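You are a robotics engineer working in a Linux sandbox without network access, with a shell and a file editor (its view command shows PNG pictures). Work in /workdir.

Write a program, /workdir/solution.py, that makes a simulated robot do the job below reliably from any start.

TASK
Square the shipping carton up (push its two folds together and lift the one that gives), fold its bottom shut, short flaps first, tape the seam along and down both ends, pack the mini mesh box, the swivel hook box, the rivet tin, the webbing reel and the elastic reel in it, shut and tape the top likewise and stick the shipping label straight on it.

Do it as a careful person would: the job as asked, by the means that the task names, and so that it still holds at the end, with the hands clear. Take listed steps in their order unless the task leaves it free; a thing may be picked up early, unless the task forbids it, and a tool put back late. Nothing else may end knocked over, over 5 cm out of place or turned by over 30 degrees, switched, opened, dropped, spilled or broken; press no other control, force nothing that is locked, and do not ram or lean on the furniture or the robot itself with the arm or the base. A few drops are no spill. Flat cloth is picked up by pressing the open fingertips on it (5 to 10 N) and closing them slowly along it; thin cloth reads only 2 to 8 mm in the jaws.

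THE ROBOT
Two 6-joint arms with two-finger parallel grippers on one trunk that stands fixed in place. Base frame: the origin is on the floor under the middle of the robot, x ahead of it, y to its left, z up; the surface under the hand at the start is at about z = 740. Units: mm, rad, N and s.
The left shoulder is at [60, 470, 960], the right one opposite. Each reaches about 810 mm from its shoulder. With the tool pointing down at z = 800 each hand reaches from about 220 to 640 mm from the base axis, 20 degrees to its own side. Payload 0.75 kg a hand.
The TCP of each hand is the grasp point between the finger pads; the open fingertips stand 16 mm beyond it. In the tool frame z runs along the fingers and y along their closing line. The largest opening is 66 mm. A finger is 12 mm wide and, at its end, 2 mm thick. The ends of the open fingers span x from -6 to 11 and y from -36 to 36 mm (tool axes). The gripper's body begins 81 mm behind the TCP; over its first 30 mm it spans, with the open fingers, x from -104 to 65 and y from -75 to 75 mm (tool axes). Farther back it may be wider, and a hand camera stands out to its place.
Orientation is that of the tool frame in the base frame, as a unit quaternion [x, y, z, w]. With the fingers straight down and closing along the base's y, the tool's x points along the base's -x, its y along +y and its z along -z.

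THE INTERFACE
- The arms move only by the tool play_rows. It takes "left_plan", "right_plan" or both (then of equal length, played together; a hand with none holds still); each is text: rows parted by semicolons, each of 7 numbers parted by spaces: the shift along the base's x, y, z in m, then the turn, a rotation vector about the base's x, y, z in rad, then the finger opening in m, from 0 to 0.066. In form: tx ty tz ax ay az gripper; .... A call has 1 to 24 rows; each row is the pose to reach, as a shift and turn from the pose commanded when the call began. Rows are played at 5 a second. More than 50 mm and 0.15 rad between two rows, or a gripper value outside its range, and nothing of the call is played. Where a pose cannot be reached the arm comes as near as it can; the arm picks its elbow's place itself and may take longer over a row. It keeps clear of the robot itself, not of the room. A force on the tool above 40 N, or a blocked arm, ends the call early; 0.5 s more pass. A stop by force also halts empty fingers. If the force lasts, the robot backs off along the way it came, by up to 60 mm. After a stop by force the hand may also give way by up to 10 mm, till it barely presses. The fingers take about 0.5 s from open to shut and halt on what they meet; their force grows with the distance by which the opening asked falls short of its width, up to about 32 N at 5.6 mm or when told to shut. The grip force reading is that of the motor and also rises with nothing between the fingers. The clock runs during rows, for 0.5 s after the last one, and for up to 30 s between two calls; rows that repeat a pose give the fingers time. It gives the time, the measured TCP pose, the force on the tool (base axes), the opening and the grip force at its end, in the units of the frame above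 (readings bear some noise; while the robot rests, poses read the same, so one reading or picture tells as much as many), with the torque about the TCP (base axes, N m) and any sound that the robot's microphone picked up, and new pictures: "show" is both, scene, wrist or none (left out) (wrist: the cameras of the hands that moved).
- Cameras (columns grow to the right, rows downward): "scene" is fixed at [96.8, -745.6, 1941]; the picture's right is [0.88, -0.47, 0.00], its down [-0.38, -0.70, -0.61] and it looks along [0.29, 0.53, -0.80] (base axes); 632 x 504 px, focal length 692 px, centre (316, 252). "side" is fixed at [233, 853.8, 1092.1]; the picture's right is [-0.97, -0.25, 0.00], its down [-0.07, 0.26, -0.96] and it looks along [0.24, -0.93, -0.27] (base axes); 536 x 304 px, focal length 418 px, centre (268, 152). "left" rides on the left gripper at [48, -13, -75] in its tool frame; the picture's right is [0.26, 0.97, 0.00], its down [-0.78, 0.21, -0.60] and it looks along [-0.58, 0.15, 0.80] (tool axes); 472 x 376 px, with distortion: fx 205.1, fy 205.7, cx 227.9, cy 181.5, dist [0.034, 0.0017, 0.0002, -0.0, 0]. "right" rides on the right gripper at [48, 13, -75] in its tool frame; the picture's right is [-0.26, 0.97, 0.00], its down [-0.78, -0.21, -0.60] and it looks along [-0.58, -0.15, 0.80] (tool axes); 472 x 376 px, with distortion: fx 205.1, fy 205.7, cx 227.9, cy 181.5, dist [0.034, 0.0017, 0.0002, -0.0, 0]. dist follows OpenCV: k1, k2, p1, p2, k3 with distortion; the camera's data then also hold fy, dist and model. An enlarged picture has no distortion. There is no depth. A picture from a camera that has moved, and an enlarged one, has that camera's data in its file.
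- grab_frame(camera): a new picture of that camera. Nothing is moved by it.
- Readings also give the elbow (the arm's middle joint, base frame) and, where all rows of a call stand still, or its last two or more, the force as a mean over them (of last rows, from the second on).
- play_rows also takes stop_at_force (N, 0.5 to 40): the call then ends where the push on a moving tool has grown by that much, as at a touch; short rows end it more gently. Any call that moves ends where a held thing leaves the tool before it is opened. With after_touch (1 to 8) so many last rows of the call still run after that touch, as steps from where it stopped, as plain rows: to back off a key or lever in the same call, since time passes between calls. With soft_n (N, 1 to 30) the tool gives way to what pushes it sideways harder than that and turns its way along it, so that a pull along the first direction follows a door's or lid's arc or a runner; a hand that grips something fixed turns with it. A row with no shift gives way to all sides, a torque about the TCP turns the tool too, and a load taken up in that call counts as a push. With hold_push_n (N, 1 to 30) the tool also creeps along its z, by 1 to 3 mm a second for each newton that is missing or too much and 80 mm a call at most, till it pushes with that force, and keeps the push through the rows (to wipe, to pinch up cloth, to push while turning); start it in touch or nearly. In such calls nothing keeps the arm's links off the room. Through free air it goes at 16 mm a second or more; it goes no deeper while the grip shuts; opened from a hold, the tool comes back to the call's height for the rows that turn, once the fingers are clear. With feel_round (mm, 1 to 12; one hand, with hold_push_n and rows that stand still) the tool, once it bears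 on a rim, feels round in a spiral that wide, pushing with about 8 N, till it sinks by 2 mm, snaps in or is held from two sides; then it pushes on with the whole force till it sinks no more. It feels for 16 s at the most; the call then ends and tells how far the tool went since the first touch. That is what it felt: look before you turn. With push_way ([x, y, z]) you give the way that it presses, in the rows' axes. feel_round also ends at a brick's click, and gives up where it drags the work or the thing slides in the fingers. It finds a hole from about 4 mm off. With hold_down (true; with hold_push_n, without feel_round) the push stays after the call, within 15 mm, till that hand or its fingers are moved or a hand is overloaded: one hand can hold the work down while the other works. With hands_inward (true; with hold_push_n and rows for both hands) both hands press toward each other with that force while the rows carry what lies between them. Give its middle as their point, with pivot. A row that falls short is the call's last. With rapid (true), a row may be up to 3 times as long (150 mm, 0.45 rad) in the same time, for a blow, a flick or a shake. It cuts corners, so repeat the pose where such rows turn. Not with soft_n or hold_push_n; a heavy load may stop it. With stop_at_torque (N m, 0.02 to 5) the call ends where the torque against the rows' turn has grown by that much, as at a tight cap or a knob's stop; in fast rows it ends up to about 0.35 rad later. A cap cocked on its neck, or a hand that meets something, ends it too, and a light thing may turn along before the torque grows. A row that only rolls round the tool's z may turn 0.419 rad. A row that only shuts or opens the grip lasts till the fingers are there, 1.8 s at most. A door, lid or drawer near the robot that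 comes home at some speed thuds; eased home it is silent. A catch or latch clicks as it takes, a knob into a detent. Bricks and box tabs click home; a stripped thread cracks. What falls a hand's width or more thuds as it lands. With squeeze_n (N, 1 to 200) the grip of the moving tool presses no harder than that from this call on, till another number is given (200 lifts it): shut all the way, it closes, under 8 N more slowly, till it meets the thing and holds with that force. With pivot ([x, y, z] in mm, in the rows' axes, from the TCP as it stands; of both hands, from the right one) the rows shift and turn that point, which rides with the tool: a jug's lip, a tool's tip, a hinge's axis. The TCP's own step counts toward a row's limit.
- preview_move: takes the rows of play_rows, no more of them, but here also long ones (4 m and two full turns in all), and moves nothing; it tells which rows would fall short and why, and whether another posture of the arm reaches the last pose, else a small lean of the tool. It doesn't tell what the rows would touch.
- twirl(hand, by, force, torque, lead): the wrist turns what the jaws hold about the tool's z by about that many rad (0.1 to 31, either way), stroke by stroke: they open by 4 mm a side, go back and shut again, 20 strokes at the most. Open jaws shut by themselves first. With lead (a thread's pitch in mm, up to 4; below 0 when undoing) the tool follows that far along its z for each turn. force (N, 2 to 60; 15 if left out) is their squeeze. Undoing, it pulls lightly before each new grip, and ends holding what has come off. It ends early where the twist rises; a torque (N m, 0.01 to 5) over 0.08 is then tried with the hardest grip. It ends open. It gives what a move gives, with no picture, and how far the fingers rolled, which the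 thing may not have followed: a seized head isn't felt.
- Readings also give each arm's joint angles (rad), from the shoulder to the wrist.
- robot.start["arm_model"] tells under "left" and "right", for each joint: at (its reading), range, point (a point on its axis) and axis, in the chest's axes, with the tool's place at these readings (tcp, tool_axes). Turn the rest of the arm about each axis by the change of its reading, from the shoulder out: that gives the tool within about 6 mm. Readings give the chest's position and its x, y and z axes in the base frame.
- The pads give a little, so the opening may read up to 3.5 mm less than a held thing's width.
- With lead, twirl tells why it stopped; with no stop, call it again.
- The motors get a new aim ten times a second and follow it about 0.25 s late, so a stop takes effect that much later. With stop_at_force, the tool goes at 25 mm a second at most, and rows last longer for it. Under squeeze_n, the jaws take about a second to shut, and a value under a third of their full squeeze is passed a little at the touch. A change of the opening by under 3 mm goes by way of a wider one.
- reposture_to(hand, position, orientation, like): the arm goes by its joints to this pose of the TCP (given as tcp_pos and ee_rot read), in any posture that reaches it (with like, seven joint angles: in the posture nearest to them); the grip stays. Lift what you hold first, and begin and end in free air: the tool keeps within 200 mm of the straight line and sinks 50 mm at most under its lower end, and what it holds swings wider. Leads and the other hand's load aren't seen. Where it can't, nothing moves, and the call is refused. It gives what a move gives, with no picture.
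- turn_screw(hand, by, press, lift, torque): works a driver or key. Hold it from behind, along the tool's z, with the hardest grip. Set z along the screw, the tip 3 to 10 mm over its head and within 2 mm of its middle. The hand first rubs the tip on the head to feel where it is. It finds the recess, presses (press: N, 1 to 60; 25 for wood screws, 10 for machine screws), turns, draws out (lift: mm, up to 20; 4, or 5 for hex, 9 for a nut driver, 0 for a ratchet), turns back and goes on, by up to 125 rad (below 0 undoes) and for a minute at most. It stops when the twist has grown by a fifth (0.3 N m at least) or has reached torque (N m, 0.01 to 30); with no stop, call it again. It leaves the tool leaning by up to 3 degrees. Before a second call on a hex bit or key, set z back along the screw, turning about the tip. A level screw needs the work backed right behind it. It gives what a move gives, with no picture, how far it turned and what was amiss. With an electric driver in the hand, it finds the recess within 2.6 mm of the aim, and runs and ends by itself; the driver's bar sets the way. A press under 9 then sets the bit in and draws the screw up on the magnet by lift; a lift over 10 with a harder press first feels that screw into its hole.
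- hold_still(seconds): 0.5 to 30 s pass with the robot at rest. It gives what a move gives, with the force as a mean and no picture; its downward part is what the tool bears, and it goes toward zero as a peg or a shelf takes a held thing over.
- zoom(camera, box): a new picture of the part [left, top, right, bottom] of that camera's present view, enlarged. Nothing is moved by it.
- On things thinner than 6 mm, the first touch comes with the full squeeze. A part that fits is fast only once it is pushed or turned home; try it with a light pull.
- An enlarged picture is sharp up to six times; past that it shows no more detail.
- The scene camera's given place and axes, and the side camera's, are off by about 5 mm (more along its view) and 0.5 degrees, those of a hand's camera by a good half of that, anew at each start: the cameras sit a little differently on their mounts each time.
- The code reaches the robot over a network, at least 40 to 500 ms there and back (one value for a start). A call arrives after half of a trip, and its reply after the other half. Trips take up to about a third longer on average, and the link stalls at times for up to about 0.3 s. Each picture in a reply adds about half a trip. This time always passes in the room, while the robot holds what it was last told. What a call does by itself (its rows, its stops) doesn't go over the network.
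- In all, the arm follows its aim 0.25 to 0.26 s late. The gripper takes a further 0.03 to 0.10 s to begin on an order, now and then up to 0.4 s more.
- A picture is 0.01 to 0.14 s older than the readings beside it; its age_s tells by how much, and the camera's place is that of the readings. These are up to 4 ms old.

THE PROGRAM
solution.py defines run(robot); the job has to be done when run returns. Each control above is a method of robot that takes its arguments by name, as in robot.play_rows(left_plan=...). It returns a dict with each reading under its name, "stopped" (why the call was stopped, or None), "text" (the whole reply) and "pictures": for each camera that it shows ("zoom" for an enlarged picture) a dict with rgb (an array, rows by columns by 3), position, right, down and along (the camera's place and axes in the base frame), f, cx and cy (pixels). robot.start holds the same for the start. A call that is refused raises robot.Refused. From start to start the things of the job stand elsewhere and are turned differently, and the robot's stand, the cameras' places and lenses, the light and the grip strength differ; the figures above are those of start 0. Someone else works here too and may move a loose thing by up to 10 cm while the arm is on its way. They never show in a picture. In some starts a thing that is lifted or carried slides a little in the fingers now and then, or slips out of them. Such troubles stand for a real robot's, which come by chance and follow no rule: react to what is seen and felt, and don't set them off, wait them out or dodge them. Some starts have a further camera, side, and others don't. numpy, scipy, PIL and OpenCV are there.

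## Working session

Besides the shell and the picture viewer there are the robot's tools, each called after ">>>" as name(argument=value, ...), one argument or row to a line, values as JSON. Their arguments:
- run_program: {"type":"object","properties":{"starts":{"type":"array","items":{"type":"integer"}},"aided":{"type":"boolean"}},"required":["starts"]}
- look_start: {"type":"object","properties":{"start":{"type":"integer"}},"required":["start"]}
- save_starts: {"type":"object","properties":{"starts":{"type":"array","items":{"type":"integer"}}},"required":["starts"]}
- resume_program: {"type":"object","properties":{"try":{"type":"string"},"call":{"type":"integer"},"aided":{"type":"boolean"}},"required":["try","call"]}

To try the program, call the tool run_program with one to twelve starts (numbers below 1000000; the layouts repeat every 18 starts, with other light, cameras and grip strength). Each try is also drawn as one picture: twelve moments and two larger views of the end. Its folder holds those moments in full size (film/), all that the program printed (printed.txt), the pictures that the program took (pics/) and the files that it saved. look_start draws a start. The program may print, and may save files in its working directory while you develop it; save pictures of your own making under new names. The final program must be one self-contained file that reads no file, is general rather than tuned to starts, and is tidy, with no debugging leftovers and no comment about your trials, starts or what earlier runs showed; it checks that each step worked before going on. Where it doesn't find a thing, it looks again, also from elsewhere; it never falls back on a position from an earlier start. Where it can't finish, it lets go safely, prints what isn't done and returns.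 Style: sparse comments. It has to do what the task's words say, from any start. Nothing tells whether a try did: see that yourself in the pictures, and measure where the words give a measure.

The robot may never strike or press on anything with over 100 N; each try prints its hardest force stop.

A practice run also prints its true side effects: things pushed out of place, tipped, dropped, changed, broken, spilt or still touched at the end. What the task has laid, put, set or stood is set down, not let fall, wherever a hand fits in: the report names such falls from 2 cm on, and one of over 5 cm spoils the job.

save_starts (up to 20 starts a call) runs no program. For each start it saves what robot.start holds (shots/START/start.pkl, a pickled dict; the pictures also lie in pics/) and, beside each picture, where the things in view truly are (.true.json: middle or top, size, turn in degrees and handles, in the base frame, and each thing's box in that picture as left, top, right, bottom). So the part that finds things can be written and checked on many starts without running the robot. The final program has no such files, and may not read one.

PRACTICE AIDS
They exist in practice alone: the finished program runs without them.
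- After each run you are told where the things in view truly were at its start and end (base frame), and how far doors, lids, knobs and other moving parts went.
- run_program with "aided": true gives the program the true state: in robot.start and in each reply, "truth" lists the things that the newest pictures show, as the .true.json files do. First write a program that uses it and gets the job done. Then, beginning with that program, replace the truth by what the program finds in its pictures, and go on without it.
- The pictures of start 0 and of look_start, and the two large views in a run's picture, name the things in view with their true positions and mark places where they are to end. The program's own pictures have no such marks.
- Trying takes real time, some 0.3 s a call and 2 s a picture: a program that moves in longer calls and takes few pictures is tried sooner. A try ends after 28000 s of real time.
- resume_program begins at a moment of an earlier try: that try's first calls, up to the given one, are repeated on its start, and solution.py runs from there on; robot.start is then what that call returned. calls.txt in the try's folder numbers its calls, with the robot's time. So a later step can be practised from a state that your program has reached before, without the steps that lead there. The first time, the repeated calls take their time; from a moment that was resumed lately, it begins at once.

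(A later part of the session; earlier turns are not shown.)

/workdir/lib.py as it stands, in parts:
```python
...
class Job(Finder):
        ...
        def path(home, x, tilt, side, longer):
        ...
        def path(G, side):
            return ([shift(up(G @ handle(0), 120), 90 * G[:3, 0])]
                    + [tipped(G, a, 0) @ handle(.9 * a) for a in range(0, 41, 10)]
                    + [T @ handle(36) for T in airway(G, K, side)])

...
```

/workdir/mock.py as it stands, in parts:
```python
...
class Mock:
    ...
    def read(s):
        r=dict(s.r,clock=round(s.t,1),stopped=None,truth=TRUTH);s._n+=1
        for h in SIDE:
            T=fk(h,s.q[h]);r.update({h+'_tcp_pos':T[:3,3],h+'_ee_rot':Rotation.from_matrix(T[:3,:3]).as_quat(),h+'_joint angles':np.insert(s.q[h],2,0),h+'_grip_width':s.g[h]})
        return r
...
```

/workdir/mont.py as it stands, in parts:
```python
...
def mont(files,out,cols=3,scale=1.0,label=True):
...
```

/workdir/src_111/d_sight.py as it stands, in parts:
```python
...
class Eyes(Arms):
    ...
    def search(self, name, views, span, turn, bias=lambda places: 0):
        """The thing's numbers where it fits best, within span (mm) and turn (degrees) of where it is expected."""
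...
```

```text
truly, at the start (base frame, mm): shipping carton middle [464.0, 30.0, 742.0], turned -93.0 degrees; mini mesh box middle [734.0, 326.0, 762.0], turned -110.0 degrees; shipping carton inside top [419.0, 32.0, 828.0], turned -93.0 degrees; swivel hook box middle [669.0, 398.0, 757.0], turned -110.0 degrees; rivet tin middle [634.0, 302.0, 756.0], turned -110.0 degrees; webbing reel middle [589.0, 432.0, 759.0], turned -110.0 degrees; elastic reel middle [555.0, 338.0, 765.0], turned -110.0 degrees; shipping label middle [672.0, -344.0, 815.0], turned -126.0 degrees; navy mesh sample middle [359.0, 705.0, 757.0]; shipping carton front bottom flap middle [370.0, 35.0, 742.0], turned to 0.0 degrees (shut 90.0, open 0.0); shipping carton back bottom flap middle [360.0, -134.0, 752.0], turned to 0.0 degrees (shut 90.0, open 0.0); shipping carton left bottom flap middle [376.0, 70.0, 749.0], turned to 0.0 degrees (shut 90.0, open 0.0); shipping carton right bottom flap middle [362.0, -170.0, 745.0], turned to -0.0 degrees (shut 90.0, open 0.0); shipping carton back wall middle [454.0, -140.0, 752.0], turned to 178.0 degrees (shut 90.0, open 0.0); shipping carton left wall middle [465.0, 65.0, 749.0], turned to 2.0 degrees (shut 90.0, open 0.0); shipping carton left top flap middle [555.0, 60.0, 749.0], turned to 0.0 degrees (shut 90.0, open 0.0)
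truly, at the end (base frame, mm): shipping carton middle [322.0, -78.0, 876.0], turned -31.0 degrees; mini mesh box middle [593.0, 388.0, 762.0], turned -108.0 degrees; shipping carton inside top [367.0, -4.0, 921.0], turned -31.0 degrees; swivel hook box middle [526.0, 457.0, 757.0], turned -108.0 degrees; rivet tin middle [495.0, 360.0, 756.0], turned -108.0 degrees; webbing reel middle [445.0, 488.0, 759.0], turned -108.0 degrees; elastic reel middle [414.0, 393.0, 765.0], turned -108.0 degrees; shipping label middle [672.0, -344.0, 815.0], turned -126.0 degrees; blue tape gun middle [416.0, -351.0, 769.0], turned 4.0 degrees; shipping carton back wall middle [416.0, 68.0, 876.0], turned to 91.7 degrees (shut 90.0, open 0.0); shipping carton front bottom flap middle [344.0, -41.0, 927.0], turned to 90.2 degrees (shut 90.0, open 0.0); shipping carton right bottom flap middle [437.0, -45.0, 923.0], turned to 90.0 degrees (shut 90.0, open 0.0); picking tray middle [508.0, 416.0, 746.0], turned -108.0 degrees; shipping carton left bottom flap middle [301.0, 35.0, 923.0], turned to 90.0 degrees (shut 90.0, open 0.0); shipping carton back bottom flap middle [394.0, 31.0, 927.0], turned to 90.3 degrees (shut 90.0, open 0.0); shipping carton left wall middle [265.0, 58.0, 876.0], turned to 88.3 degrees (shut 90.0, open 0.0)
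truly, parts that move: shipping carton front bottom flap turns from 90 (shut) to 0 (open) degrees: 0 at the start, -1.2 to 90.3 on the way, 90.2 at the end; shipping carton back bottom flap turns from 90 (shut) to 0 (open) degrees: 0 at the start, -1.5 to 90.3 on the way, 90.3 at the end; shipping carton left bottom flap turns from 90 (shut) to 0 (open) degrees: 0 at the start, 0 to 146 on the way, 90 at the end; shipping carton right bottom flap turns from 90 (shut) to 0 (open) degrees: -0 at the start, -0 to 141.7 on the way, 90 at the end; shipping carton back wall turns from 90 (shut) to 0 (open) degrees: 178 at the start, 45 to 178 on the way, 91.7 at the end; shipping carton left wall turns from 90 (shut) to 0 (open) degrees: 2 at the start, 2 to 135 on the way, 88.3 at the end; shipping carton left top flap turns from 90 (shut) to 0 (open) degrees: 0 at the start, 0 to 0 on the way, 0 at the end; shipping carton front top flap turns from 90 (shut) to 0 (open) degrees: 0 at the start, -0.1 to 3 on the way, 1.2 at the end
The carton is packed and labelled.

start 210: the program ran to its end; ended at 842 s after 460 calls; force stops 0; side effects: picking tray was pushed out of place; picture: runs/113_start210/film.png
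truly, at the start (base frame, mm): shipping carton middle [395.0, 143.0, 742.0], turned -76.0 degrees; mini mesh box middle [673.0, 500.0, 762.0], turned 6.0 degrees; shipping carton inside top [352.0, 132.0, 828.0], turned -76.0 degrees; swivel hook box middle [637.0, 411.0, 757.0], turned 6.0 degrees; rivet tin middle [739.0, 421.0, 756.0], turned 6.0 degrees; webbing reel middle [641.0, 324.0, 759.0], turned 6.0 degrees; elastic reel middle [740.0, 334.0, 765.0], turned 6.0 degrees; shipping label middle [640.0, -303.0, 815.0], turned -93.0 degrees; shipping carton back bottom flap middle [346.0, -45.0, 752.0], turned to 0.0 degrees (shut 90.0, open 0.0); shipping carton back wall middle [437.0, -22.0, 752.0], turned to 178.0 degrees (shut 90.0, open 0.0); shipping carton front bottom flap middle [304.0, 120.0, 742.0], turned to 0.0 degrees (shut 90.0, open 0.0); shipping carton left bottom flap middle [299.0, 155.0, 749.0], turned to 0.0 degrees (shut 90.0, open 0.0); shipping carton back top flap middle [528.0, 1.0, 752.0], turned to 0.0 degrees (shut 90.0, open 0.0); shipping carton left wall middle [386.0, 177.0, 749.0], turned to 2.0 degrees (shut 90.0, open 0.0); shipping carton front top flap middle [486.0, 166.0, 742.0], turned to 0.0 degrees (shut 90.0, open 0.0); shipping carton left top flap middle [474.0, 199.0, 749.0], turned to 0.0 degrees (shut 90.0, open 0.0)
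truly, at the end (base frame, mm): shipping carton middle [508.0, 76.0, 876.0], turned -116.0 degrees; mini mesh box middle [508.0, 539.0, 762.0], turned 8.0 degrees; shipping carton inside top [586.0, 37.0, 921.0], turned -116.0 degrees; swivel hook box middle [476.0, 448.0, 757.0], turned 8.0 degrees; rivet tin middle [577.0, 462.0, 756.0], turned 8.0 degrees; webbing reel middle [483.0, 362.0, 759.0], turned 8.0 degrees; elastic reel middle [582.0, 376.0, 765.0], turned 8.0 degrees; shipping label middle [640.0, -303.0, 815.0], turned -93.0 degrees; blue tape gun middle [412.0, -298.0, 769.0], turned 0.0 degrees; picking tray middle [521.0, 450.0, 746.0], turned 8.0 degrees; shipping carton right wall middle [531.0, -73.0, 876.0], turned to 88.9 degrees (shut 90.0, open 0.0); shipping carton front bottom flap middle [539.0, 60.0, 953.0], turned to 52.5 degrees (shut 90.0, open 0.0); shipping carton left bottom flap middle [619.0, 107.0, 925.0], turned to 88.3 degrees (shut 90.0, open 0.0); shipping carton right bottom flap middle [551.0, -35.0, 925.0], turned to 88.3 degrees (shut 90.0, open 0.0); shipping carton left wall middle [639.0, 145.0, 876.0], turned to 88.9 degrees (shut 90.0, open 0.0); shipping carton front top flap middle [507.0, 76.0, 783.0], turned to -0.7 degrees (shut 90.0, open 0.0)
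truly, parts that move: shipping carton back bottom flap turns from 90 (shut) to 0 (open) degrees: 0 at the start, -1.1 to 90.3 on the way, 52.6 at the end; shipping carton back wall turns from 90 (shut) to 0 (open) degrees: 178 at the start, 45 to 178 on the way, 91.1 at the end; shipping carton front bottom flap turns from 90 (shut) to 0 (open) degrees: 0 at the start, 0 to 90.3 on the way, 52.5 at the end; shipping carton left bottom flap turns from 90 (shut) to 0 (open) degrees: 0 at the start, 0 to 146.3 on the way, 88.3 at the end; shipping carton back top flap turns from 90 (shut) to 0 (open) degrees: 0 at the start, -1.3 to 4.4 on the way, 0.8 at the end; shipping carton left wall turns from 90 (shut) to 0 (open) degrees: 2 at the start, 2 to 135 on the way, 88.9 at the end; shipping carton front top flap turns from 90 (shut) to 0 (open) degrees: 0 at the start, -2 to 4.6 on the way, -0.7 at the end; shipping carton left top flap turns from 90 (shut) to 0 (open) degrees: 0 at the start, 0 to 0 on the way, 0 at the end
Stopped: the left hand cannot reach [ 473.  107. 1041.]. Not done: taping the bottom.

start 211: the program ran to its end; ended at 843 s after 407 calls; force stops 19, the hardest at 50 N; side effects: picking tray was pushed out of place; picture: runs/113_start211/film.png
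truly, at the start (base frame, mm): shipping carton middle [465.0, 38.0, 742.0], turned -100.0 degrees; mini mesh box middle [406.0, 343.0, 762.0], turned 97.0 degrees; shipping carton inside top [421.0, 46.0, 828.0], turned -100.0 degrees; swivel hook box middle [496.0, 309.0, 757.0], turned 97.0 degrees; rivet tin middle [484.0, 410.0, 756.0], turned 97.0 degrees; webbing reel middle [583.0, 314.0, 759.0], turned 97.0 degrees; elastic reel middle [571.0, 413.0, 765.0], turned 97.0 degrees; shipping label middle [672.0, -316.0, 815.0], turned -122.0 degrees; shipping carton back bottom flap middle [342.0, -112.0, 752.0], turned to 0.0 degrees (shut 90.0, open 0.0); shipping carton front bottom flap middle [373.0, 55.0, 742.0], turned to 0.0 degrees (shut 90.0, open 0.0); shipping carton left bottom flap middle [383.0, 89.0, 749.0], turned to 0.0 degrees (shut 90.0, open 0.0); shipping carton back wall middle [435.0, -129.0, 752.0], turned to 178.0 degrees (shut 90.0, open 0.0); shipping carton right bottom flap middle [340.0, -147.0, 745.0], turned to -0.0 degrees (shut 90.0, open 0.0); shipping carton left wall middle [471.0, 73.0, 749.0], turned to 2.0 degrees (shut 90.0, open 0.0); shipping carton right wall middle [428.0, -164.0, 745.0], turned to 2.0 degrees (shut 90.0, open 0.0); shipping carton back top flap middle [527.0, -146.0, 752.0], turned to 0.0 degrees (shut 90.0, open 0.0)
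truly, at the end (base frame, mm): shipping carton middle [323.0, 101.0, 876.0], turned -106.0 degrees; mini mesh box middle [423.0, 385.0, 762.0], turned 102.0 degrees; shipping carton inside top [406.0, 78.0, 921.0], turned -106.0 degrees; swivel hook box middle [515.0, 358.0, 757.0], turned 102.0 degrees; rivet tin middle [495.0, 457.0, 756.0], turned 102.0 degrees; webbing reel middle [601.0, 370.0, 759.0], turned 102.0 degrees; elastic reel middle [581.0, 468.0, 765.0], turned 102.0 degrees; shipping label middle [688.0, -296.0, 815.0], turned -125.0 degrees; shipping carton left wall middle [438.0, 192.0, 876.0], turned to 87.7 degrees (shut 90.0, open 0.0); shipping carton left bottom flap middle [425.0, 151.0, 924.0], turned to 88.4 degrees (shut 90.0, open 0.0); shipping carton front bottom flap middle [315.0, 104.0, 969.0], turned to -11.1 degrees (shut 90.0, open 0.0); blue tape gun middle [441.0, -380.0, 769.0], turned -5.0 degrees; shipping carton left top flap middle [441.0, 200.0, 787.0], turned to -11.5 degrees (shut 90.0, open 0.0); shipping carton back bottom flap middle [458.0, 56.0, 957.0], turned to 45.9 degrees (shut 90.0, open 0.0); picking tray middle [511.0, 403.0, 746.0], turned 102.0 degrees; shipping carton right wall middle [372.0, -43.0, 876.0], turned to 87.7 degrees (shut 90.0, open 0.0)
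truly, parts that move: shipping carton back bottom flap turns from 90 (shut) to 0 (open) degrees: 0 at the start, -1.4 to 90.3 on the way, 45.9 at the end; shipping carton front bottom flap turns from 90 (shut) to 0 (open) degrees: 0 at the start, -50.2 to 90.3 on the way, -11.1 at the end; shipping carton left bottom flap turns from 90 (shut) to 0 (open) degrees: 0 at the start, 0 to 146.4 on the way, 88.4 at the end; shipping carton back wall turns from 90 (shut) to 0 (open) degrees: 178 at the start, 45 to 178 on the way, 92.3 at the end; shipping carton right bottom flap turns from 90 (shut) to 0 (open) degrees: -0 at the start, -0 to 142.6 on the way, 88.8 at the end; shipping carton left wall turns from 90 (shut) to 0 (open) degrees: 2 at the start, 2 to 135 on the way, 87.7 at the end; shipping carton right wall turns from 90 (shut) to 0 (open) degrees: 2 at the start, 2 to 135 on the way, 87.7 at the end; shipping carton back top flap turns from 90 (shut) to 0 (open) degrees: 0 at the start, -0.4 to 8.1 on the way, 5.8 at the end
Stopped: the right hand cannot reach [ 477. -405.  891.]. Not done: taping the bottom.

start 212: the program ran to its end; ended at 907 s after 445 calls; force stops 0; side effects: picking tray was pushed out of place; picture: runs/113_start212/film.png
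truly, at the start (base frame, mm): shipping carton middle [484.0, 63.0, 742.0], turned -95.0 degrees; mini mesh box middle [679.0, 328.0, 762.0], turned -102.0 degrees; shipping carton inside top [440.0, 67.0, 828.0], turned -95.0 degrees; swivel hook box middle [606.0, 390.0, 757.0], turned -102.0 degrees; rivet tin middle [584.0, 290.0, 756.0], turned -102.0 degrees; webbing reel middle [522.0, 414.0, 759.0], turned -102.0 degrees; elastic reel middle [501.0, 316.0, 765.0], turned -102.0 degrees; shipping label middle [672.0, -373.0, 815.0], turned -72.0 degrees; picking tray middle [592.0, 347.0, 746.0], turned -102.0 degrees; shipping carton back bottom flap middle [376.0, -98.0, 752.0], turned to 0.0 degrees (shut 90.0, open 0.0); shipping carton right bottom flap middle [377.0, -133.0, 745.0], turned to -0.0 degrees (shut 90.0, open 0.0); shipping carton front bottom flap middle [391.0, 72.0, 742.0], turned to 0.0 degrees (shut 90.0, open 0.0); shipping carton left bottom flap middle [398.0, 106.0, 749.0], turned to 0.0 degrees (shut 90.0, open 0.0); shipping carton back wall middle [469.0, -106.0, 752.0], turned to 178.0 degrees (shut 90.0, open 0.0); shipping carton left wall middle [488.0, 98.0, 749.0], turned to 2.0 degrees (shut 90.0, open 0.0); shipping carton left top flap middle [577.0, 90.0, 749.0], turned to 0.0 degrees (shut 90.0, open 0.0)
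truly, at the end (base frame, mm): shipping carton middle [295.0, -75.0, 876.0], turned -36.0 degrees; mini mesh box middle [595.0, 411.0, 762.0], turned -102.0 degrees; shipping carton inside top [347.0, -5.0, 921.0], turned -36.0 degrees; swivel hook box middle [521.0, 473.0, 757.0], turned -102.0 degrees; rivet tin middle [500.0, 373.0, 756.0], turned -102.0 degrees; webbing reel middle [437.0, 496.0, 759.0], turned -102.0 degrees; elastic reel middle [417.0, 398.0, 765.0], turned -102.0 degrees; shipping label middle [673.0, -373.0, 815.0], turned -73.0 degrees; blue tape gun middle [465.0, -346.0, 769.0], turned 2.0 degrees; shipping carton front bottom flap middle [316.0, -47.0, 953.0], turned to 53.4 degrees (shut 90.0, open 0.0); shipping carton right bottom flap middle [414.0, -52.0, 924.0], turned to 89.1 degrees (shut 90.0, open 0.0); shipping carton right wall middle [448.0, -79.0, 876.0], turned to 87.7 degrees (shut 90.0, open 0.0); shipping carton back bottom flap middle [383.0, 34.0, 953.0], turned to 53.4 degrees (shut 90.0, open 0.0); shipping carton back wall middle [403.0, 62.0, 876.0], turned to 92.3 degrees (shut 90.0, open 0.0); shipping carton left bottom flap middle [285.0, 39.0, 924.0], turned to 89.2 degrees (shut 90.0, open 0.0); shipping carton left wall middle [251.0, 66.0, 876.0], turned to 87.7 degrees (shut 90.0, open 0.0)
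truly, parts that move: shipping carton back bottom flap turns from 90 (shut) to 0 (open) degrees: 0 at the start, -1.5 to 90.3 on the way, 53.4 at the end; shipping carton right bottom flap turns from 90 (shut) to 0 (open) degrees: -0 at the start, -0 to 143.2 on the way, 89.1 at the end; shipping carton front bottom flap turns from 90 (shut) to 0 (open) degrees: 0 at the start, -1.4 to 90.3 on the way, 53.4 at the end; shipping carton left bottom flap turns from 90 (shut) to 0 (open) degrees: 0 at the start, 0 to 146.4 on the way, 89.2 at the end; shipping carton back wall turns from 90 (shut) to 0 (open) degrees: 178 at the start, 45 to 178 on the way, 92.3 at the end; shipping carton left wall turns from 90 (shut) to 0 (open) degrees: 2 at the start, 2 to 135 on the way, 87.7 at the end; shipping carton left top flap turns from 90 (shut) to 0 (open) degrees: 0 at the start, 0 to 0 on the way, 0 at the end; shipping carton front top flap turns from 90 (shut) to 0 (open) degrees: 0 at the start, 0 to 2.1 on the way, 1.3 at the end
Stopped: the tape does not take on the end wall. Not done: taping the bottom.
```

```bash
cd /workdir; for s in 201 202 203 204 205 206 207 208 209 210 211 212; do echo "== $s"; grep -E "mode|true seat|see_gun|forced|!!|tape \[|bear|  gun " runs/113_start$s/log.txt | grep -v "miss . carton\|miss . flat" | sed 's/| .*_found.*//' | cut -c1-150 | head -26; done
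```

```text
== 201
mode b30 /workdir/runs/113_start201
462    see_gun True share 0.76 [-203.   34.    2.] -> [-197.   33.    3.] a34 g 21.7 [-10.  -2.  -9.] take_gun:1886 _s:2383
462    gun True H[-197.   33.    3.] a34 reach 569
471       bear 1 z -52 pry 8 g 23.4 roller [111.  -0. -38.]
true seat [-197.   33.    3.]
484    see_gun True share 0.74 [-167.   33.    3.] -> [-175.   33.    1.] a35 g 21.8 [ 3.  0. -4.] cross_edge:1945 _s:2383
492    see_gun True share 0.73 [-139.   32.   -0.] -> [-121.   33.   -1.] a31 g 24.4 [16. -3.  2.] stroke:1975 _s:2383
520       bear -1 z -10 pry 0 g 21.6 roller [-108.   -0.   -7.]
528       bear -1 z -18 pry 0 g 21.6 roller [-107.    1.  -11.]
604 !! hang True
633    tape [0.   0.17 0.44]
644 !! STOP stopped in row 2 (left hand): the force on the tool passed its limit at 45 N (the readings | shut_long:1538 centre_carton:1621 carry_carto
646 !! STOP stopped in row 2 (left hand): the force on the tool passed its limit at 46 N (the readings | shut_long:1538 centre_carton:1621 carry_carto
648 !! STOP stopped in row 6 (left hand): the force on the tool passed its limit at 40 N (the readings | shut_long:1538 centre_carton:1621 carry_carto
649 !! STOP stopped in row 3 (left hand): the force on the tool passed its limit at 44 N (the readings | shut_long:1538 centre_carton:1621 carry_carto
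651 !! STOP stopped in row 5 (left hand): the force on the tool passed its limit at 40 N (the readings | shut_long:1538 centre_carton:1621 carry_carto
659 !! STOP stopped in row 3 (left hand): the force on the tool passed its limit at 40 N (the readings | shut_long:1538 centre_carton:1621 carry_carto
682 !! miss 10 carton share 0.39 
720 !! miss 11 carton share 0.40 
720 !! swing Failed the right hand cannot reach [ 485. -406.  891.] | _t:2374 take_gun:1861 approach:1074
720 !! take_gun Failed the right hand cannot reach [ 485. -406.  891.] | seal:1685 fetch_gun:1727 _t:2374
== 202
mode long35 /workdir/runs/113_start202
456    see_gun True share 0.89 [-234.   34.    2.] -> [-231.   34.    1.] a35 g 21.6 [-10.  -3. -10.] take_gun:1886 _s:2383
456    gun True H[-231.   34.    1.] a35 reach 568
462       bear 1 z -52 pry 4 g 23.0 roller [112.  -2. -43.]
true seat [-231.   34.    1.]
473    weak held gun 0.61 
473    see_gun True share 0.77 [-196.   34.    1.] -> [-205.   34.   -0.] a37 g 21.6 [11.  5. -0.] cross_edge:1945 _s:2383
481    see_gun True share 0.72 [-173.   33.   -2.] -> [-156.   32.   -2.] a34 g 24.4 [15. -0.  1.] stroke:1975 _s:2383
498 !! STOP stopped in row 4 (right hand): the arm was blocked; the commanded pose is now the measured | stroke:1982 draw:1917 roll:1905 | [(array([ 3
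504 !! STOP stopped in row 9 (right hand): the arm was blocked; the commanded pose is now the measured | stroke:1982 draw:1917 roll:1905 | [(array([ 3
508 !! STOP stopped in row 20 (right hand): the arm was blocked; the commanded pose is now the measure | seal:1686 stroke:1985 roll:1905 | [(array([ 2
517       bear -1 z -10 pry 0 g 23.3 roller [-51.   4.  21.]
520 !! STOP stopped in row 4 (right hand): the arm was blocked; the commanded pose is now the measured | seal:1686 stroke:1986 roll:1905 | [(array([ 2
527       bear -1 z -18 pry 0 g 23.7 roller [-57.   7.  18.]
533 !! STOP stopped in row 13 (right hand): the arm was blocked; the commanded pose is now the measure | seal:1686 stroke:1991 rub:1924 | [(array([ 25
535 !! STOP stopped in row 8 (right hand): the arm was blocked; the commanded pose is now the measured | seal:1686 stroke:1992 roll:1905 | [(array([ 2
622 !! hang True
649    tape [0.   0.08 0.23]
752    see_gun True share 0.88 [-234.   34.    2.] -> [-236.   33.    1.] a38 g 21.7 [ -9.  -4. -11.] take_gun:1886 _s:2383
752    gun True H[-236.   33.    1.] a38 reach 564
758       bear 1 z -52 pry 4 g 23.0 roller [113.  -5. -45.]
true seat [-236.   33.    1.]
767    see_gun True share 0.90 [-236.   33.    1.] -> [-244.   33.    3.] a37 g 21.7 [10.  7.  1.] cross_edge:1945 _s:2383
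774    see_gun True share 0.89 [-243.   33.    3.] -> [-241.   33.    0.] a38 g 21.7 [6. 4. 7.] stroke:1975 _s:2383
803       bear -1 z -10 pry 4 g 23.2 roller [-114.   -3.    3.]
871    tape [1. 1. 1.]
== 203
mode false /workdir/runs/113_start203
452    see_gun True share 0.74 [-203.   34.    2.] -> [-211.   34.   -3.] a44 g 21.8 [-8. -3. -9.] take_gun:1886 _s:2383
452    gun True H[-211.   34.   -3.] a44 reach 588
460       bear 1 z -52 pry 8 g 23.1 roller [106.  -1. -40.]
true seat [-211.   34.   -3.]
forced miss
472    see_gun True share 0.79 [-211.   34.   -3.] -> [-233.   34.   -3.] a45 g 21.7 [-8. -6. -9.] cross_edge:1950 _s:2383
476    see_gun True share 0.81 [-233.   34.   -3.] -> [-230.   34.   -4.] a45 g 21.7 [12.  9.  2.] cross_edge:1952 _s:2383
482    see_gun True share 0.71 [-207.   34.   -5.] -> [-202.   33.   -6.] a47 g 21.7 [7. 6. 6.] stroke:1975 _s:2383
510       bear -1 z -10 pry 4 g 23.4 roller [-126.   -4.   -7.]
572    tape [0.72 0.42 1.  ]
644    see_gun True share 0.88 [-203.   34.    2.] -> [-201.   33.   -2.] a44 g 21.9 [-10.  -5.  -9.] take_gun:1886 _s:2383
644    gun True H[-201.   33.   -2.] a44 reach 575
654       bear 1 z -52 pry 10 g 23.2 roller [115.  -5. -40.]
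true seat [-201.   33.   -2.]
664    see_gun True share 0.82 [-201.   33.   -2.] -> [-204.   32.   -3.] a44 g 21.7 [11.  7.  1.] cross_edge:1945 _s:2383
670    see_gun True share 0.77 [-205.   32.   -3.] -> [-206.   32.   -3.] a45 g 21.7 [6. 4. 8.] stroke:1975 _s:2383
699       bear -1 z -10 pry 6 g 23.1 roller [-118.   -1.    0.]
763    tape [1. 1. 1.]
== 204
mode long50 /workdir/runs/113_start204
521    see_gun True share 0.89 [-249.   34.    2.] -> [-243.   33.   -2.] a38 g 21.8 [-10.  -4. -12.] take_gun:1886 _s:2383
521    gun True H[-243.   33.   -2.] a38 reach 598
589    see_gun True share 0.89 [-249.   34.    2.] -> [-242.   33.   -3.] a39 g 21.6 [-10.  -4. -11.] take_gun:1886 _s:2383
589    gun True H[-242.   33.   -3.] a39 reach 600
659    see_gun True share 0.91 [-249.   34.    2.] -> [-247.   32.   -3.] a37 g 21.4 [-10.  -4. -12.] take_gun:1886 _s:2383
659    gun True H[-247.   32.   -3.] a37 reach 597
726    see_gun True share 0.89 [-249.   34.    2.] -> [-247.   32.   -3.] a38 g 21.8 [-12.  -5. -11.] take_gun:1886 _s:2383
726    gun True H[-247.   32.   -3.] a38 reach 597
735       bear 1 z -52 pry 6 g 23.4 roller [104.  -4. -44.]
true seat [-247.   32.   -3.]
749    see_gun True share 0.84 [-197.   32.   -3.] -> [-209.   32.   -5.] a39 g 21.7 [11.  6.  0.] cross_edge:1945 _s:2383
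757    see_gun True share 0.75 [-175.   31.   -6.] -> [-159.   30.   -7.] a40 g 23.5 [14.  1.  2.] stroke:1975 _s:2383
786       bear -1 z -10 pry 0 g 21.8 roller [-106.    1.   -2.]
793       bear -1 z -18 pry 0 g 21.8 roller [-104.   -1.  -12.]
876 !! hang True
893    tape [0 0 0]
893 !! swing Failed the left hand cannot reach [509. 134. 928.] | shut_long:1538 centre_carton:1621 carry_carton:1576
893 !! carry_carton Failed the left hand cannot reach [509. 134. 928.] | seal:1683 shut_long:1538 centre_carton:1621
== 205
mode b50 /workdir/runs/113_start205
403    see_gun True share 0.92 [-203.   34.    2.] -> [-200.   33.   -1.] a35 g 21.9 [-11.  -6. -10.] take_gun:1886 _s:2383
403    gun True H[-200.   33.   -1.] a35 reach 542
409       bear 1 z -52 pry 6 g 23.5 roller [108.  -2. -41.]
true seat [-200.   33.   -1.]
420    see_gun True share 0.88 [-150.   33.   -1.] -> [-160.   33.   -3.] a37 g 21.9 [10.  4. -2.] cross_edge:1945 _s:2383
427    see_gun True share 0.65 [-129.   33.   -4.] -> [-114.   33.   -6.] a36 g 25.1 [16.  1.  1.] stroke:1975 _s:2383
441 !! STOP stopped in row 13 (right hand): the arm was blocked; the commanded pose is now the measure | stroke:1982 draw:1917 roll:1905 | [(array([ 3
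446 !! STOP stopped in row 19 (right hand): the arm was blocked; the commanded pose is now the measure | stroke:1982 draw:1917 roll:1905 | [(array([ 3
452 !! STOP stopped in row 12 (right hand): the arm was blocked; the commanded pose is now the measure | stroke:1982 draw:1917 roll:1905 | [(array([ 3
455 !! STOP stopped in row 14 (right hand): the arm was blocked; the commanded pose is now the measure | seal:1686 stroke:1985 roll:1905 | [(array([ 3
459 !! STOP stopped in row 16 (right hand): the arm was blocked; the commanded pose is now the measure | seal:1686 stroke:1986 roll:1905 | [(array([ 2
466       bear -1 z -10 pry 0 g 22.9 roller [-32.   4.  15.]
469 !! STOP stopped in row 4 (right hand): the arm was blocked; the commanded pose is now the measured | seal:1686 stroke:1986 roll:1905 | [(array([ 2
476       bear -1 z -18 pry 0 g 26.7 roller [-56.   7.  16.]
487 !! STOP stopped in row 3 (right hand): the arm was blocked; the commanded pose is now the measured | seal:1687 | [(array([422.,  67., 974.]), arra
567 !! hang True
592    tape [0.   0.08 0.  ]
691    see_gun True share 0.92 [-203.   34.    2.] -> [-203.   33.   -3.] a36 g 22.1 [-10.  -4. -10.] take_gun:1886 _s:2383
691    gun True H[-203.   33.   -3.] a36 reach 537
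697       bear 1 z -52 pry 6 g 23.7 roller [104.  -2. -42.]
true seat [-203.   33.   -3.]
707    see_gun True share 0.91 [-203.   33.   -3.] -> [-209.   33.   -4.] a37 g 21.7 [ 9.  7. -1.] cross_edge:1945 _s:2383
713    see_gun True share 0.86 [-208.   33.   -4.] -> [-208.   33.   -5.] a38 g 21.7 [6. 5. 8.] stroke:1975 _s:2383
740       bear -1 z -10 pry 4 g 23.8 roller [-114.    1.    4.]
803    tape [1. 1. 1.]
== 206
mode long50 /workdir/runs/113_start206
506    see_gun True share 0.81 [-249.   34.    2.] -> [-248.   33.   -7.] a47 g 21.9 [-11.  -5. -11.] take_gun:1886 _s:2383
506    gun True H[-248.   33.   -7.] a47 reach 630
599    see_gun True share 0.82 [-249.   34.    2.] -> [-248.   33.   -6.] a47 g 21.7 [-11.  -5. -11.] take_gun:1886 _s:2383
599    gun True H[-248.   33.   -6.] a47 reach 630
691    see_gun True share 0.77 [-249.   34.    2.] -> [-244.   34.   -3.] a41 g 21.6 [-11.  -4. -11.] take_gun:1886 _s:2383
691    gun True H[-244.   34.   -3.] a41 reach 604
782    see_gun True share 0.73 [-249.   34.    2.] -> [-255.   34.   -3.] a42 g 21.6 [-11.  -4. -11.] take_gun:1886 _s:2383
782    gun True H[-255.   34.   -3.] a42 reach 617
851    see_gun True share 0.77 [-249.   34.    2.] -> [-245.   33.   -3.] a44 g 22.0 [-11.  -5. -12.] take_gun:1886 _s:2383
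851    gun True H[-245.   33.   -3.] a44 reach 617
944    see_gun True share 0.77 [-249.   34.    2.] -> [-248.   33.   -5.] a38 g 21.8 [-11.  -5. -10.] take_gun:1886 _s:2383
944    gun True H[-248.   33.   -5.] a38 reach 599
950       bear 1 z -52 pry 4 g 23.9 roller [106.   0. -45.]
true seat [-248.   33.   -5.]
963 !! miss 1 held gun share 0.55 
963    see_gun False share 0.55 [-198.   33.   -5.] -> [-198.   33.   -5.] a38 g 21.9 [13.  5.  0.] cross_edge:1945 _s:2383
965    weak held gun 0.60 
965    see_gun True share 0.59 [-198.   33.   -5.] -> [-214.   32.  -10.] a41 g 22.0 [-7. -4. -8.] cross_edge:1950 _s:2383
970    see_gun True share 0.68 [-214.   32.  -10.] -> [-222.   32.  -11.] a41 g 22.2 [13.  6.  1.] cross_edge:1952 _s:2383
977    weak held gun 0.62 
977    see_gun True share 0.51 [-192.   31.  -13.] -> [-172.   30.  -15.] a38 g 26.0 [15.  3.  2.] stroke:1975 _s:2383
1005       bear -1 z -10 pry 0 g 22.6 roller [-99.   2.  -0.]
1011       bear -1 z -18 pry 0 g 22.4 roller [-105.    1.  -10.]
1107 !! hang True
1171    tape [0.   0.33 0.  ]
== 207
mode b30 /workdir/runs/113_start207
527    see_gun True share 0.88 [-203.   34.    2.] -> [-205.   32.   -1.] a43 g 21.5 [-11.  -4.  -9.] take_gun:1886 _s:2383
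527    gun True H[-205.   32.   -1.] a43 reach 565
534       bear 1 z -52 pry 4 g 23.1 roller [116.  -1. -46.]
true seat [-205.   32.   -1.]
547    see_gun True share 0.83 [-175.   32.   -1.] -> [-196.   32.   -2.] a44 g 21.8 [10.  2.  0.] cross_edge:1945 _s:2383
556    weak held gun 0.63 
556    see_gun True share 0.56 [-159.   31.   -4.] -> [-144.   31.   -7.] a40 g 26.1 [15.  0.  3.] stroke:1975 _s:2383
574 !! STOP stopped in row 14 (right hand): the arm was blocked; the commanded pose is now the measure | stroke:1982 draw:1917 roll:1905 | [(array([ 3
579 !! STOP stopped in row 21 (right hand): the arm was blocked; the commanded pose is now the measure | stroke:1982 draw:1917 roll:1905 | [(array([ 3
584 !! STOP stopped in row 20 (right hand): the arm was blocked; the commanded pose is now the measure | stroke:1982 draw:1917 roll:1905 | [(array([ 3
589 !! STOP stopped in row 17 (right hand): the arm was blocked; the commanded pose is now the measure | seal:1686 stroke:1985 roll:1905 | [(array([ 2
593 !! STOP stopped in row 16 (right hand): the arm was blocked; the commanded pose is now the measure | seal:1686 stroke:1986 roll:1905 | [(array([ 2
600       bear -1 z -10 pry 0 g 22.9 roller [-36.   2.  18.]
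602 !! STOP stopped in row 5 (right hand): the arm was blocked; the commanded pose is now the measured | seal:1686 stroke:1985 roll:1905 | [(array([ 2
607 !! STOP stopped in row 15 (right hand): the arm was blocked; the commanded pose is now the measure | seal:1686 stroke:1986 roll:1905 | [(array([ 2
612       bear -1 z -18 pry 4 g 25.5 roller [-48.   8.  16.]
724 !! STOP stopped in row 11 (right hand): the force on the tool passed its limit at 46 N (the readin | seal:1689 return_gun:1746 hang_gun:1809 | [(a
726 !! hang True
755 !! miss 10 carton share 0.24 
755 !! miss 11 carton share 0.26 
763 !! miss 12 carton share 0.30 
763 !! miss 13 carton share 0.07 
763 !! miss 14 carton share 0.26 
763 !! miss 15 carton share 0.28 
763 !! miss 16 carton share 0.34 
== 208
mode long35 /workdir/runs/113_start208
424    see_gun True share 0.86 [-234.   34.    2.] -> [-231.   32.   -4.] a37 g 21.5 [ -5.  -2. -10.] take_gun:1886 _s:2383
424    gun True H[-231.   32.   -4.] a37 reach 551
429       bear 1 z -52 pry 4 g 23.0 roller [111.  -3. -44.]
true seat [-231.   32.   -4.]
440    see_gun True share 0.85 [-196.   32.   -4.] -> [-210.   32.   -7.] a39 g 21.7 [13.  6.  1.] cross_edge:1945 _s:2383
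447 !! miss 1 held gun share 0.59 
447    see_gun False share 0.59 [-177.   31.   -8.] -> [-177.   31.   -8.] a39 g 25.2 [16.  2.  3.] stroke:1975 _s:2383
472       bear -1 z -10 pry 0 g 21.8 roller [-109.   -1.   -3.]
477       bear -1 z -18 pry 0 g 21.8 roller [-107.   -2.  -11.]
549 !! hang True
586    tape [0.   0.75 0.77]
590 !! swing Failed the right hand cannot reach [ 460.  -19. 1021.] | seal:1683 shut_long:1545
== 209
mode false /workdir/runs/113_start209
445    see_gun True share 0.88 [-203.   34.    2.] -> [-204.   33.    7.] a33 g 21.7 [-7. -3. -7.] take_gun:1886 _s:2383
445    gun True H[-204.   33.    7.] a33 reach 538
450       bear 1 z -52 pry 4 g 23.4 roller [111.  -4. -47.]
true seat [-204.   33.    7.]
forced miss
461    see_gun True share 0.82 [-204.   33.    7.] -> [-212.   33.    7.] a32 g 22.1 [-8. -4. -8.] cross_edge:1950 _s:2383
465    see_gun True share 0.90 [-212.   33.    7.] -> [-214.   33.    9.] a31 g 22.1 [ 9.  7. -1.] cross_edge:1952 _s:2383
471    see_gun True share 0.77 [-209.   33.    9.] -> [-210.   33.    7.] a32 g 22.1 [6. 3. 7.] stroke:1975 _s:2383
498       bear -1 z -10 pry 4 g 24.0 roller [-111.   -1.    3.]
560    tape [1. 1. 1.]
== 210
mode long50 /workdir/runs/113_start210
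423    see_gun True share 0.80 [-249.   34.    2.] -> [-257.   33.   -3.] a41 g 21.7 [-11.  -4. -11.] take_gun:1886 _s:2383
423    gun True H[-257.   33.   -3.] a41 reach 601
483    see_gun True share 0.79 [-249.   34.    2.] -> [-253.   33.   -3.] a41 g 21.6 [-11.  -4. -11.] take_gun:1886 _s:2383
483    gun True H[-253.   33.   -3.] a41 reach 599
539    see_gun True share 0.79 [-249.   34.    2.] -> [-251.   33.   -2.] a38 g 21.7 [-11.  -5. -12.] take_gun:1886 _s:2383
539    gun True H[-251.   33.   -2.] a38 reach 586
544       bear 1 z -52 pry 4 g 23.0 roller [106.  -4. -44.]
true seat [-251.   33.   -2.]
556    see_gun True share 0.65 [-201.   33.   -2.] -> [-215.   33.   -6.] a40 g 21.8 [11.  6. -1.] cross_edge:1945 _s:2383
562 !! miss 1 held gun share 0.38 
562    see_gun False share 0.38 [-183.   32.   -7.] -> [-183.   32.   -7.] a40 g 24.5 [16.  1.  2.] stroke:1975 _s:2383
587       bear -1 z -10 pry 0 g 21.7 roller [-107.   -3.   -5.]
592       bear -1 z -18 pry 0 g 21.6 roller [-110.   -3.  -11.]
646 !! miss 2 roll up share 0.42 
662 !! drag
682 !! miss 3 hub up share 0.34 
700 !! drag
744 !! hang True
769    tape [1.   0.33 0.21]
806 !! miss 10 carton share 0.29 
816 !! miss 11 carton share 0.32 
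816 !! miss 12 carton share 0.39 
816 !! miss 13 carton share 0.29 
816 !! miss 14 carton share 0.37 
816 !! miss 15 carton share 0.22 
== 211
mode b50 /workdir/runs/113_start211
486    see_gun True share 0.91 [-203.   34.    2.] -> [-201.   33.   -1.] a34 g 21.8 [-10.  -4. -10.] take_gun:1886 _s:2383
486    gun True H[-201.   33.   -1.] a34 reach 546
495       bear 1 z -52 pry 8 g 23.3 roller [111.  -3. -43.]
true seat [-201.   33.   -1.]
509    see_gun True share 0.80 [-151.   33.   -1.] -> [-159.   33.   -3.] a35 g 21.5 [ 8.  1. -1.] cross_edge:1945 _s:2383
516    see_gun True share 0.70 [-127.   33.   -4.] -> [-115.   33.   -7.] a34 g 23.7 [17. -2.  1.] stroke:1975 _s:2383
543       bear -1 z -10 pry 0 g 21.4 roller [-102.    2.   -4.]
548       bear -1 z -18 pry 0 g 21.4 roller [-103.    2.  -12.]
629 !! hang True
658    tape [0.   0.5  0.54]
672 !! STOP stopped in row 2 (left hand): the force on the tool passed its limit at 50 N (the readings | shut_long:1538 centre_carton:1621 carry_carto
673 !! STOP stopped in row 2 (left hand): the force on the tool passed its limit at 46 N (the readings | shut_long:1538 centre_carton:1621 carry_carto
676 !! STOP stopped in row 7 (left hand): the force on the tool passed its limit at 43 N (the readings | shut_long:1538 centre_carton:1621 carry_carto
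677 !! STOP stopped in row 4 (left hand): the force on the tool passed its limit at 50 N (the readings | shut_long:1538 centre_carton:1621 carry_carto
679 !! STOP stopped in row 4 (left hand): the force on the tool passed its limit at 50 N (the readings | shut_long:1538 centre_carton:1621 carry_carto
686 !! STOP stopped in row 6 (left hand): the force on the tool passed its limit at 40 N (the readings | shut_long:1538 centre_carton:1621 carry_carto
689 !! STOP stopped in row 13 (left hand): the force on the tool passed its limit at 40 N (the reading | shut_long:1538 centre_carton:1621 carry_carto
714 !! STOP stopped in row 2 (left hand): the force on the tool passed its limit at 43 N (the readings | shut_long:1538 centre_carton:1621 carry_carto
716 !! STOP stopped in row 2 (left hand): the force on the tool passed its limit at 43 N (the readings | shut_long:1538 centre_carton:1621 carry_carto
718 !! STOP stopped in row 9 (left hand): the force on the tool passed its limit at 40 N (the readings | shut_long:1538 centre_carton:1621 carry_carto
720 !! STOP stopped in row 4 (left hand): the force on the tool passed its limit at 43 N (the readings | shut_long:1538 centre_carton:1621 carry_carto
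722 !! STOP stopped in row 6 (left hand): the force on the tool passed its limit at 40 N (the readings | shut_long:1538 centre_carton:1621 carry_carto
732 !! STOP stopped in row 8 (left hand): the force on the tool passed its limit at 41 N (the readings | shut_long:1538 centre_carton:1621 carry_carto
759 !! STOP stopped in row 2 (left hand): the force on the tool passed its limit at 45 N (the readings | shut_long:1538 centre_carton:1621 carry_carto
760 !! STOP stopped in row 2 (left hand): the force on the tool passed its limit at 44 N (the readings | shut_long:1538 centre_carton:1621 carry_carto
== 212
mode long50 /workdir/runs/113_start212
487    see_gun True share 0.83 [-249.   34.    2.] -> [-247.   33.   -4.] a44 g 21.8 [ -9.  -4. -10.] take_gun:1886 _s:2383
487    gun True H[-247.   33.   -4.] a44 reach 639
554    see_gun True share 0.85 [-249.   34.    2.] -> [-247.   33.   -3.] a41 g 22.0 [-10.  -5. -10.] take_gun:1886 _s:2383
554    gun True H[-247.   33.   -3.] a41 reach 627
619    see_gun True share 0.88 [-249.   34.    2.] -> [-242.   32.   -2.] a38 g 21.8 [-10.  -4. -10.] take_gun:1886 _s:2383
619    gun True H[-242.   32.   -2.] a38 reach 612
683    see_gun True share 0.88 [-249.   34.    2.] -> [-246.   33.   -3.] a40 g 21.7 [ -9.  -4. -10.] take_gun:1886 _s:2383
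683    gun True H[-246.   33.   -3.] a40 reach 621
749    see_gun True share 0.84 [-249.   34.    2.] -> [-246.   33.   -3.] a40 g 22.0 [-10.  -4. -10.] take_gun:1886 _s:2383
749    gun True H[-246.   33.   -3.] a40 reach 622
814    see_gun True share 0.85 [-249.   34.    2.] -> [-242.   32.   -1.] a37 g 21.8 [ -9.  -4. -10.] take_gun:1886 _s:2383
814    gun True H[-242.   32.   -1.] a37 reach 609
820       bear 1 z -52 pry 4 g 23.5 roller [104.  -3. -46.]
827 !! no span
834       bear 1 z -52 pry 4 g 23.2 roller [107.  -3. -45.]
840 !! no span
847       bear 1 z -52 pry 4 g 23.4 roller [105.  -3. -46.]
854 !! no span
861       bear 1 z -52 pry 4 g 23.4 roller [106.  -2. -46.]
868 !! no span
```

```bash
cd /workdir; sed -n 1,89p src/d_sight.py; python3 - <<'E'
import glob,re,os
from mont import mont
fs=[]
for s in (201,202,204,205,208,211,203,209,212):
    d='runs/113_start%d'%s
    log=open(d+'/log.txt').read()
    t=float(re.search(r'(\d+)\s+bear 1',log).group(1))
    calls=[l.split() for l in open(d+'/calls.txt') if 'grab_frame' in l]
    calls=[c for c in calls if float(c[1])>t][:2]
    pics=sorted(glob.glob(d+'/pics/*_left.png'))
    for c in calls:
        n=int(c[0]); fs.append(min(pics,key=lambda p:abs(int(os.path.basename(p).split('_')[0])-n-.9)))
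print(fs)
mont(fs,'m.png',6,.65)
E
```

```text
# ---------------------------------------------------------------- sight

def sample(image, uv):
    points = uv.reshape(-1, 2).astype(np.float32)
    padded = np.pad(points, ((0, 512 - len(points) % 512), (0, 0))).reshape(-1, 512, 2)
    return cv2.remap(image, padded, None, cv2.INTER_LINEAR).reshape(-1, *image.shape[2:])[:len(points)].reshape(
        *uv.shape[:-1], *image.shape[2:])


def blur(image, sigma):
    return cv2.GaussianBlur(image, (0, 0), sigma)


def nudge(v):
    return pose(v[:3], rot(v[3:6]))


class View:
    """A picture with its edges and colours, and the part of it that the arms leave free."""

    def __init__(self, camera, picture, q=None):
        self.camera, self.q, self.pose, self.rgb = camera, q, camera_pose(picture), picture['rgb']
        self.f = np.array([picture['f'], picture.get('fy', picture['f'])])
        self.centre = np.array([picture['cx'], picture['cy']]) - .5
        self.bend = picture.get('dist', [0, 0])[:2]
        self.free = np.ones(self.rgb.shape[:2], np.uint8)
        mixed = blur(self.rgb.astype(np.float32), .7) @ np.float32([[.3, 1, 0], [.5, -1, 1], [.2, 0, -1]])
        light = np.percentile(mixed[..., 0], 75)
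        self.tones = np.dstack([np.log((mixed[..., 0] + 4) / light), mixed[..., 1:] / (mixed[..., :1] + 10)])
        scale = np.float32([1, 2, 2]) / (blur(mixed[..., 0], 12)[..., None] + .5 * light)
        self.gx, self.gy = [cv2.Sobel(mixed, -1, *d, scale=1 / 8) * scale for d in ((1, 0), (0, 1))]
        self.maps = {}

    def project(self, C, P):
        d = (P - C[:3, 3]) @ C[:3, :3]
        x = d[..., :2] / np.maximum(d[..., 2:], 1)
        r = np.minimum((x * x).sum(-1, keepdims=True), 4)
        return np.clip(x * (1 + r * (self.bend[0] + r * self.bend[1])) * self.f + self.centre, -5e3, 5e3)

    def cover(self, C, P, pad):
        P = P[(P - C[:3, 3]) @ C[:3, 2] > 5]
        if len(P):
            hull = cv2.convexHull(self.project(C, P).astype(np.int32))
            width = 2 * pad * self.f[0] / max(np.median((P - C[:3, 3]) @ C[:3, 2]), 30)
            cv2.fillConvexPoly(self.free, hull, 0)
            cv2.polylines(self.free, [hull], True, 0, int(min(width, 200)) + 3)

    def look_up(self, maps, uv, layer=0):
        high = np.array(self.free.shape[::-1]) - 1
        u, v = np.moveaxis(np.clip(uv + .5, 0, high).astype(np.int32), -1, 0)
        return maps[layer, v, u]

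    def masked(self, image):
        return np.pad((image * self.free)[1:-1, 1:-1], 1)

    def edge_maps(self, reach):
        """For eight directions, how much each pixel speaks for an edge within this many pixels."""
        if not self.maps.get(0):
            across = [norm(self.gx * np.float32(np.cos(a)) + self.gy * np.float32(np.sin(a)), axis=2)
                      for a in np.arange(8) * np.pi / 8]
            pure = [np.maximum(across[i] - .8 * across[i - 4], 0) for i in range(8)]
            self.maps[0] = [s * s / (s * s + .03 ** 2) * self.free for s in pure]
        if reach not in self.maps:
            disc = cv2.getStructuringElement(cv2.MORPH_ELLIPSE, (2 * reach - 1,) * 2)
            near = [blur(cv2.dilate(s, disc), .4 + .4 * reach) for s in self.maps[0]]
            self.maps[reach] = np.array([self.masked(s - .2 - .5 * blur(s, 12)) for s in near])
        return self.maps[reach]

    def colour_map(self, colour):
        if colour not in self.maps:
            low, high = np.float32(COLOURS[colour]).T
            miss = np.maximum(np.maximum(low - self.tones, self.tones - high), 0) / np.float32([.15, .05, .05])
            self.maps[colour] = self.masked(blur(np.exp(-.5 * (miss * miss).sum(2)), 1) - .5)[None]
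        return self.maps[colour]

    def visible(self, C, shape):
        """Which of the shape's edges none of its own panels hides."""
        rays = shape.edges.mean(1) - C[:3, 3]
        clear = (rays @ C[:3, 2] > 30) & (shape.slack < FAINT)
        for corner, a, b in shape.panels:
            u, v, w = (rays @ inv(np.array([a, b, np.cross(a, b)]))).T
            u0, v0, w0 = (C[:3, 3] - corner) @ inv(np.array([a, b, np.cross(a, b)]))
            t = -w0 / np.where(w == 0, 1e-12, w)
            inside = np.maximum(np.abs(u0 + t * u - .5), np.abs(v0 + t * v - .5)) < .5
            clear &= ~(inside & (t > 0) & ((1 - t) * norm(rays, axis=1) > 8))
        return clear

['runs/113_start201/pics/229_left.png', 'runs/113_start201/pics/229_left.png', 'runs/113_start202/pics/242_left.png', 'runs/113_start202/pics/242_left.png', 'runs/113_start204/pics/354_left.png', 'runs/113_start204/pics/354_left.png', 'runs/113_start205/pics/222_left.png', 'runs/113_start205/pics/222_left.png', 'runs/113_start208/pics/240_left.png', 'runs/113_start208/pics/240_left.png', 'runs/113_start211/pics/246_left.png', 'runs/113_start211/pics/246_left.png', 'runs/113_start203/pics/239_left.png', 'runs/113_start203/pics/239_left.png', 'runs/113_start209/pics/243_left.png', 'runs/113_start209/pics/243_left.png', 'runs/113_start212/pics/417_left.png', 'runs/113_start212/pics/417_left.png']
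```

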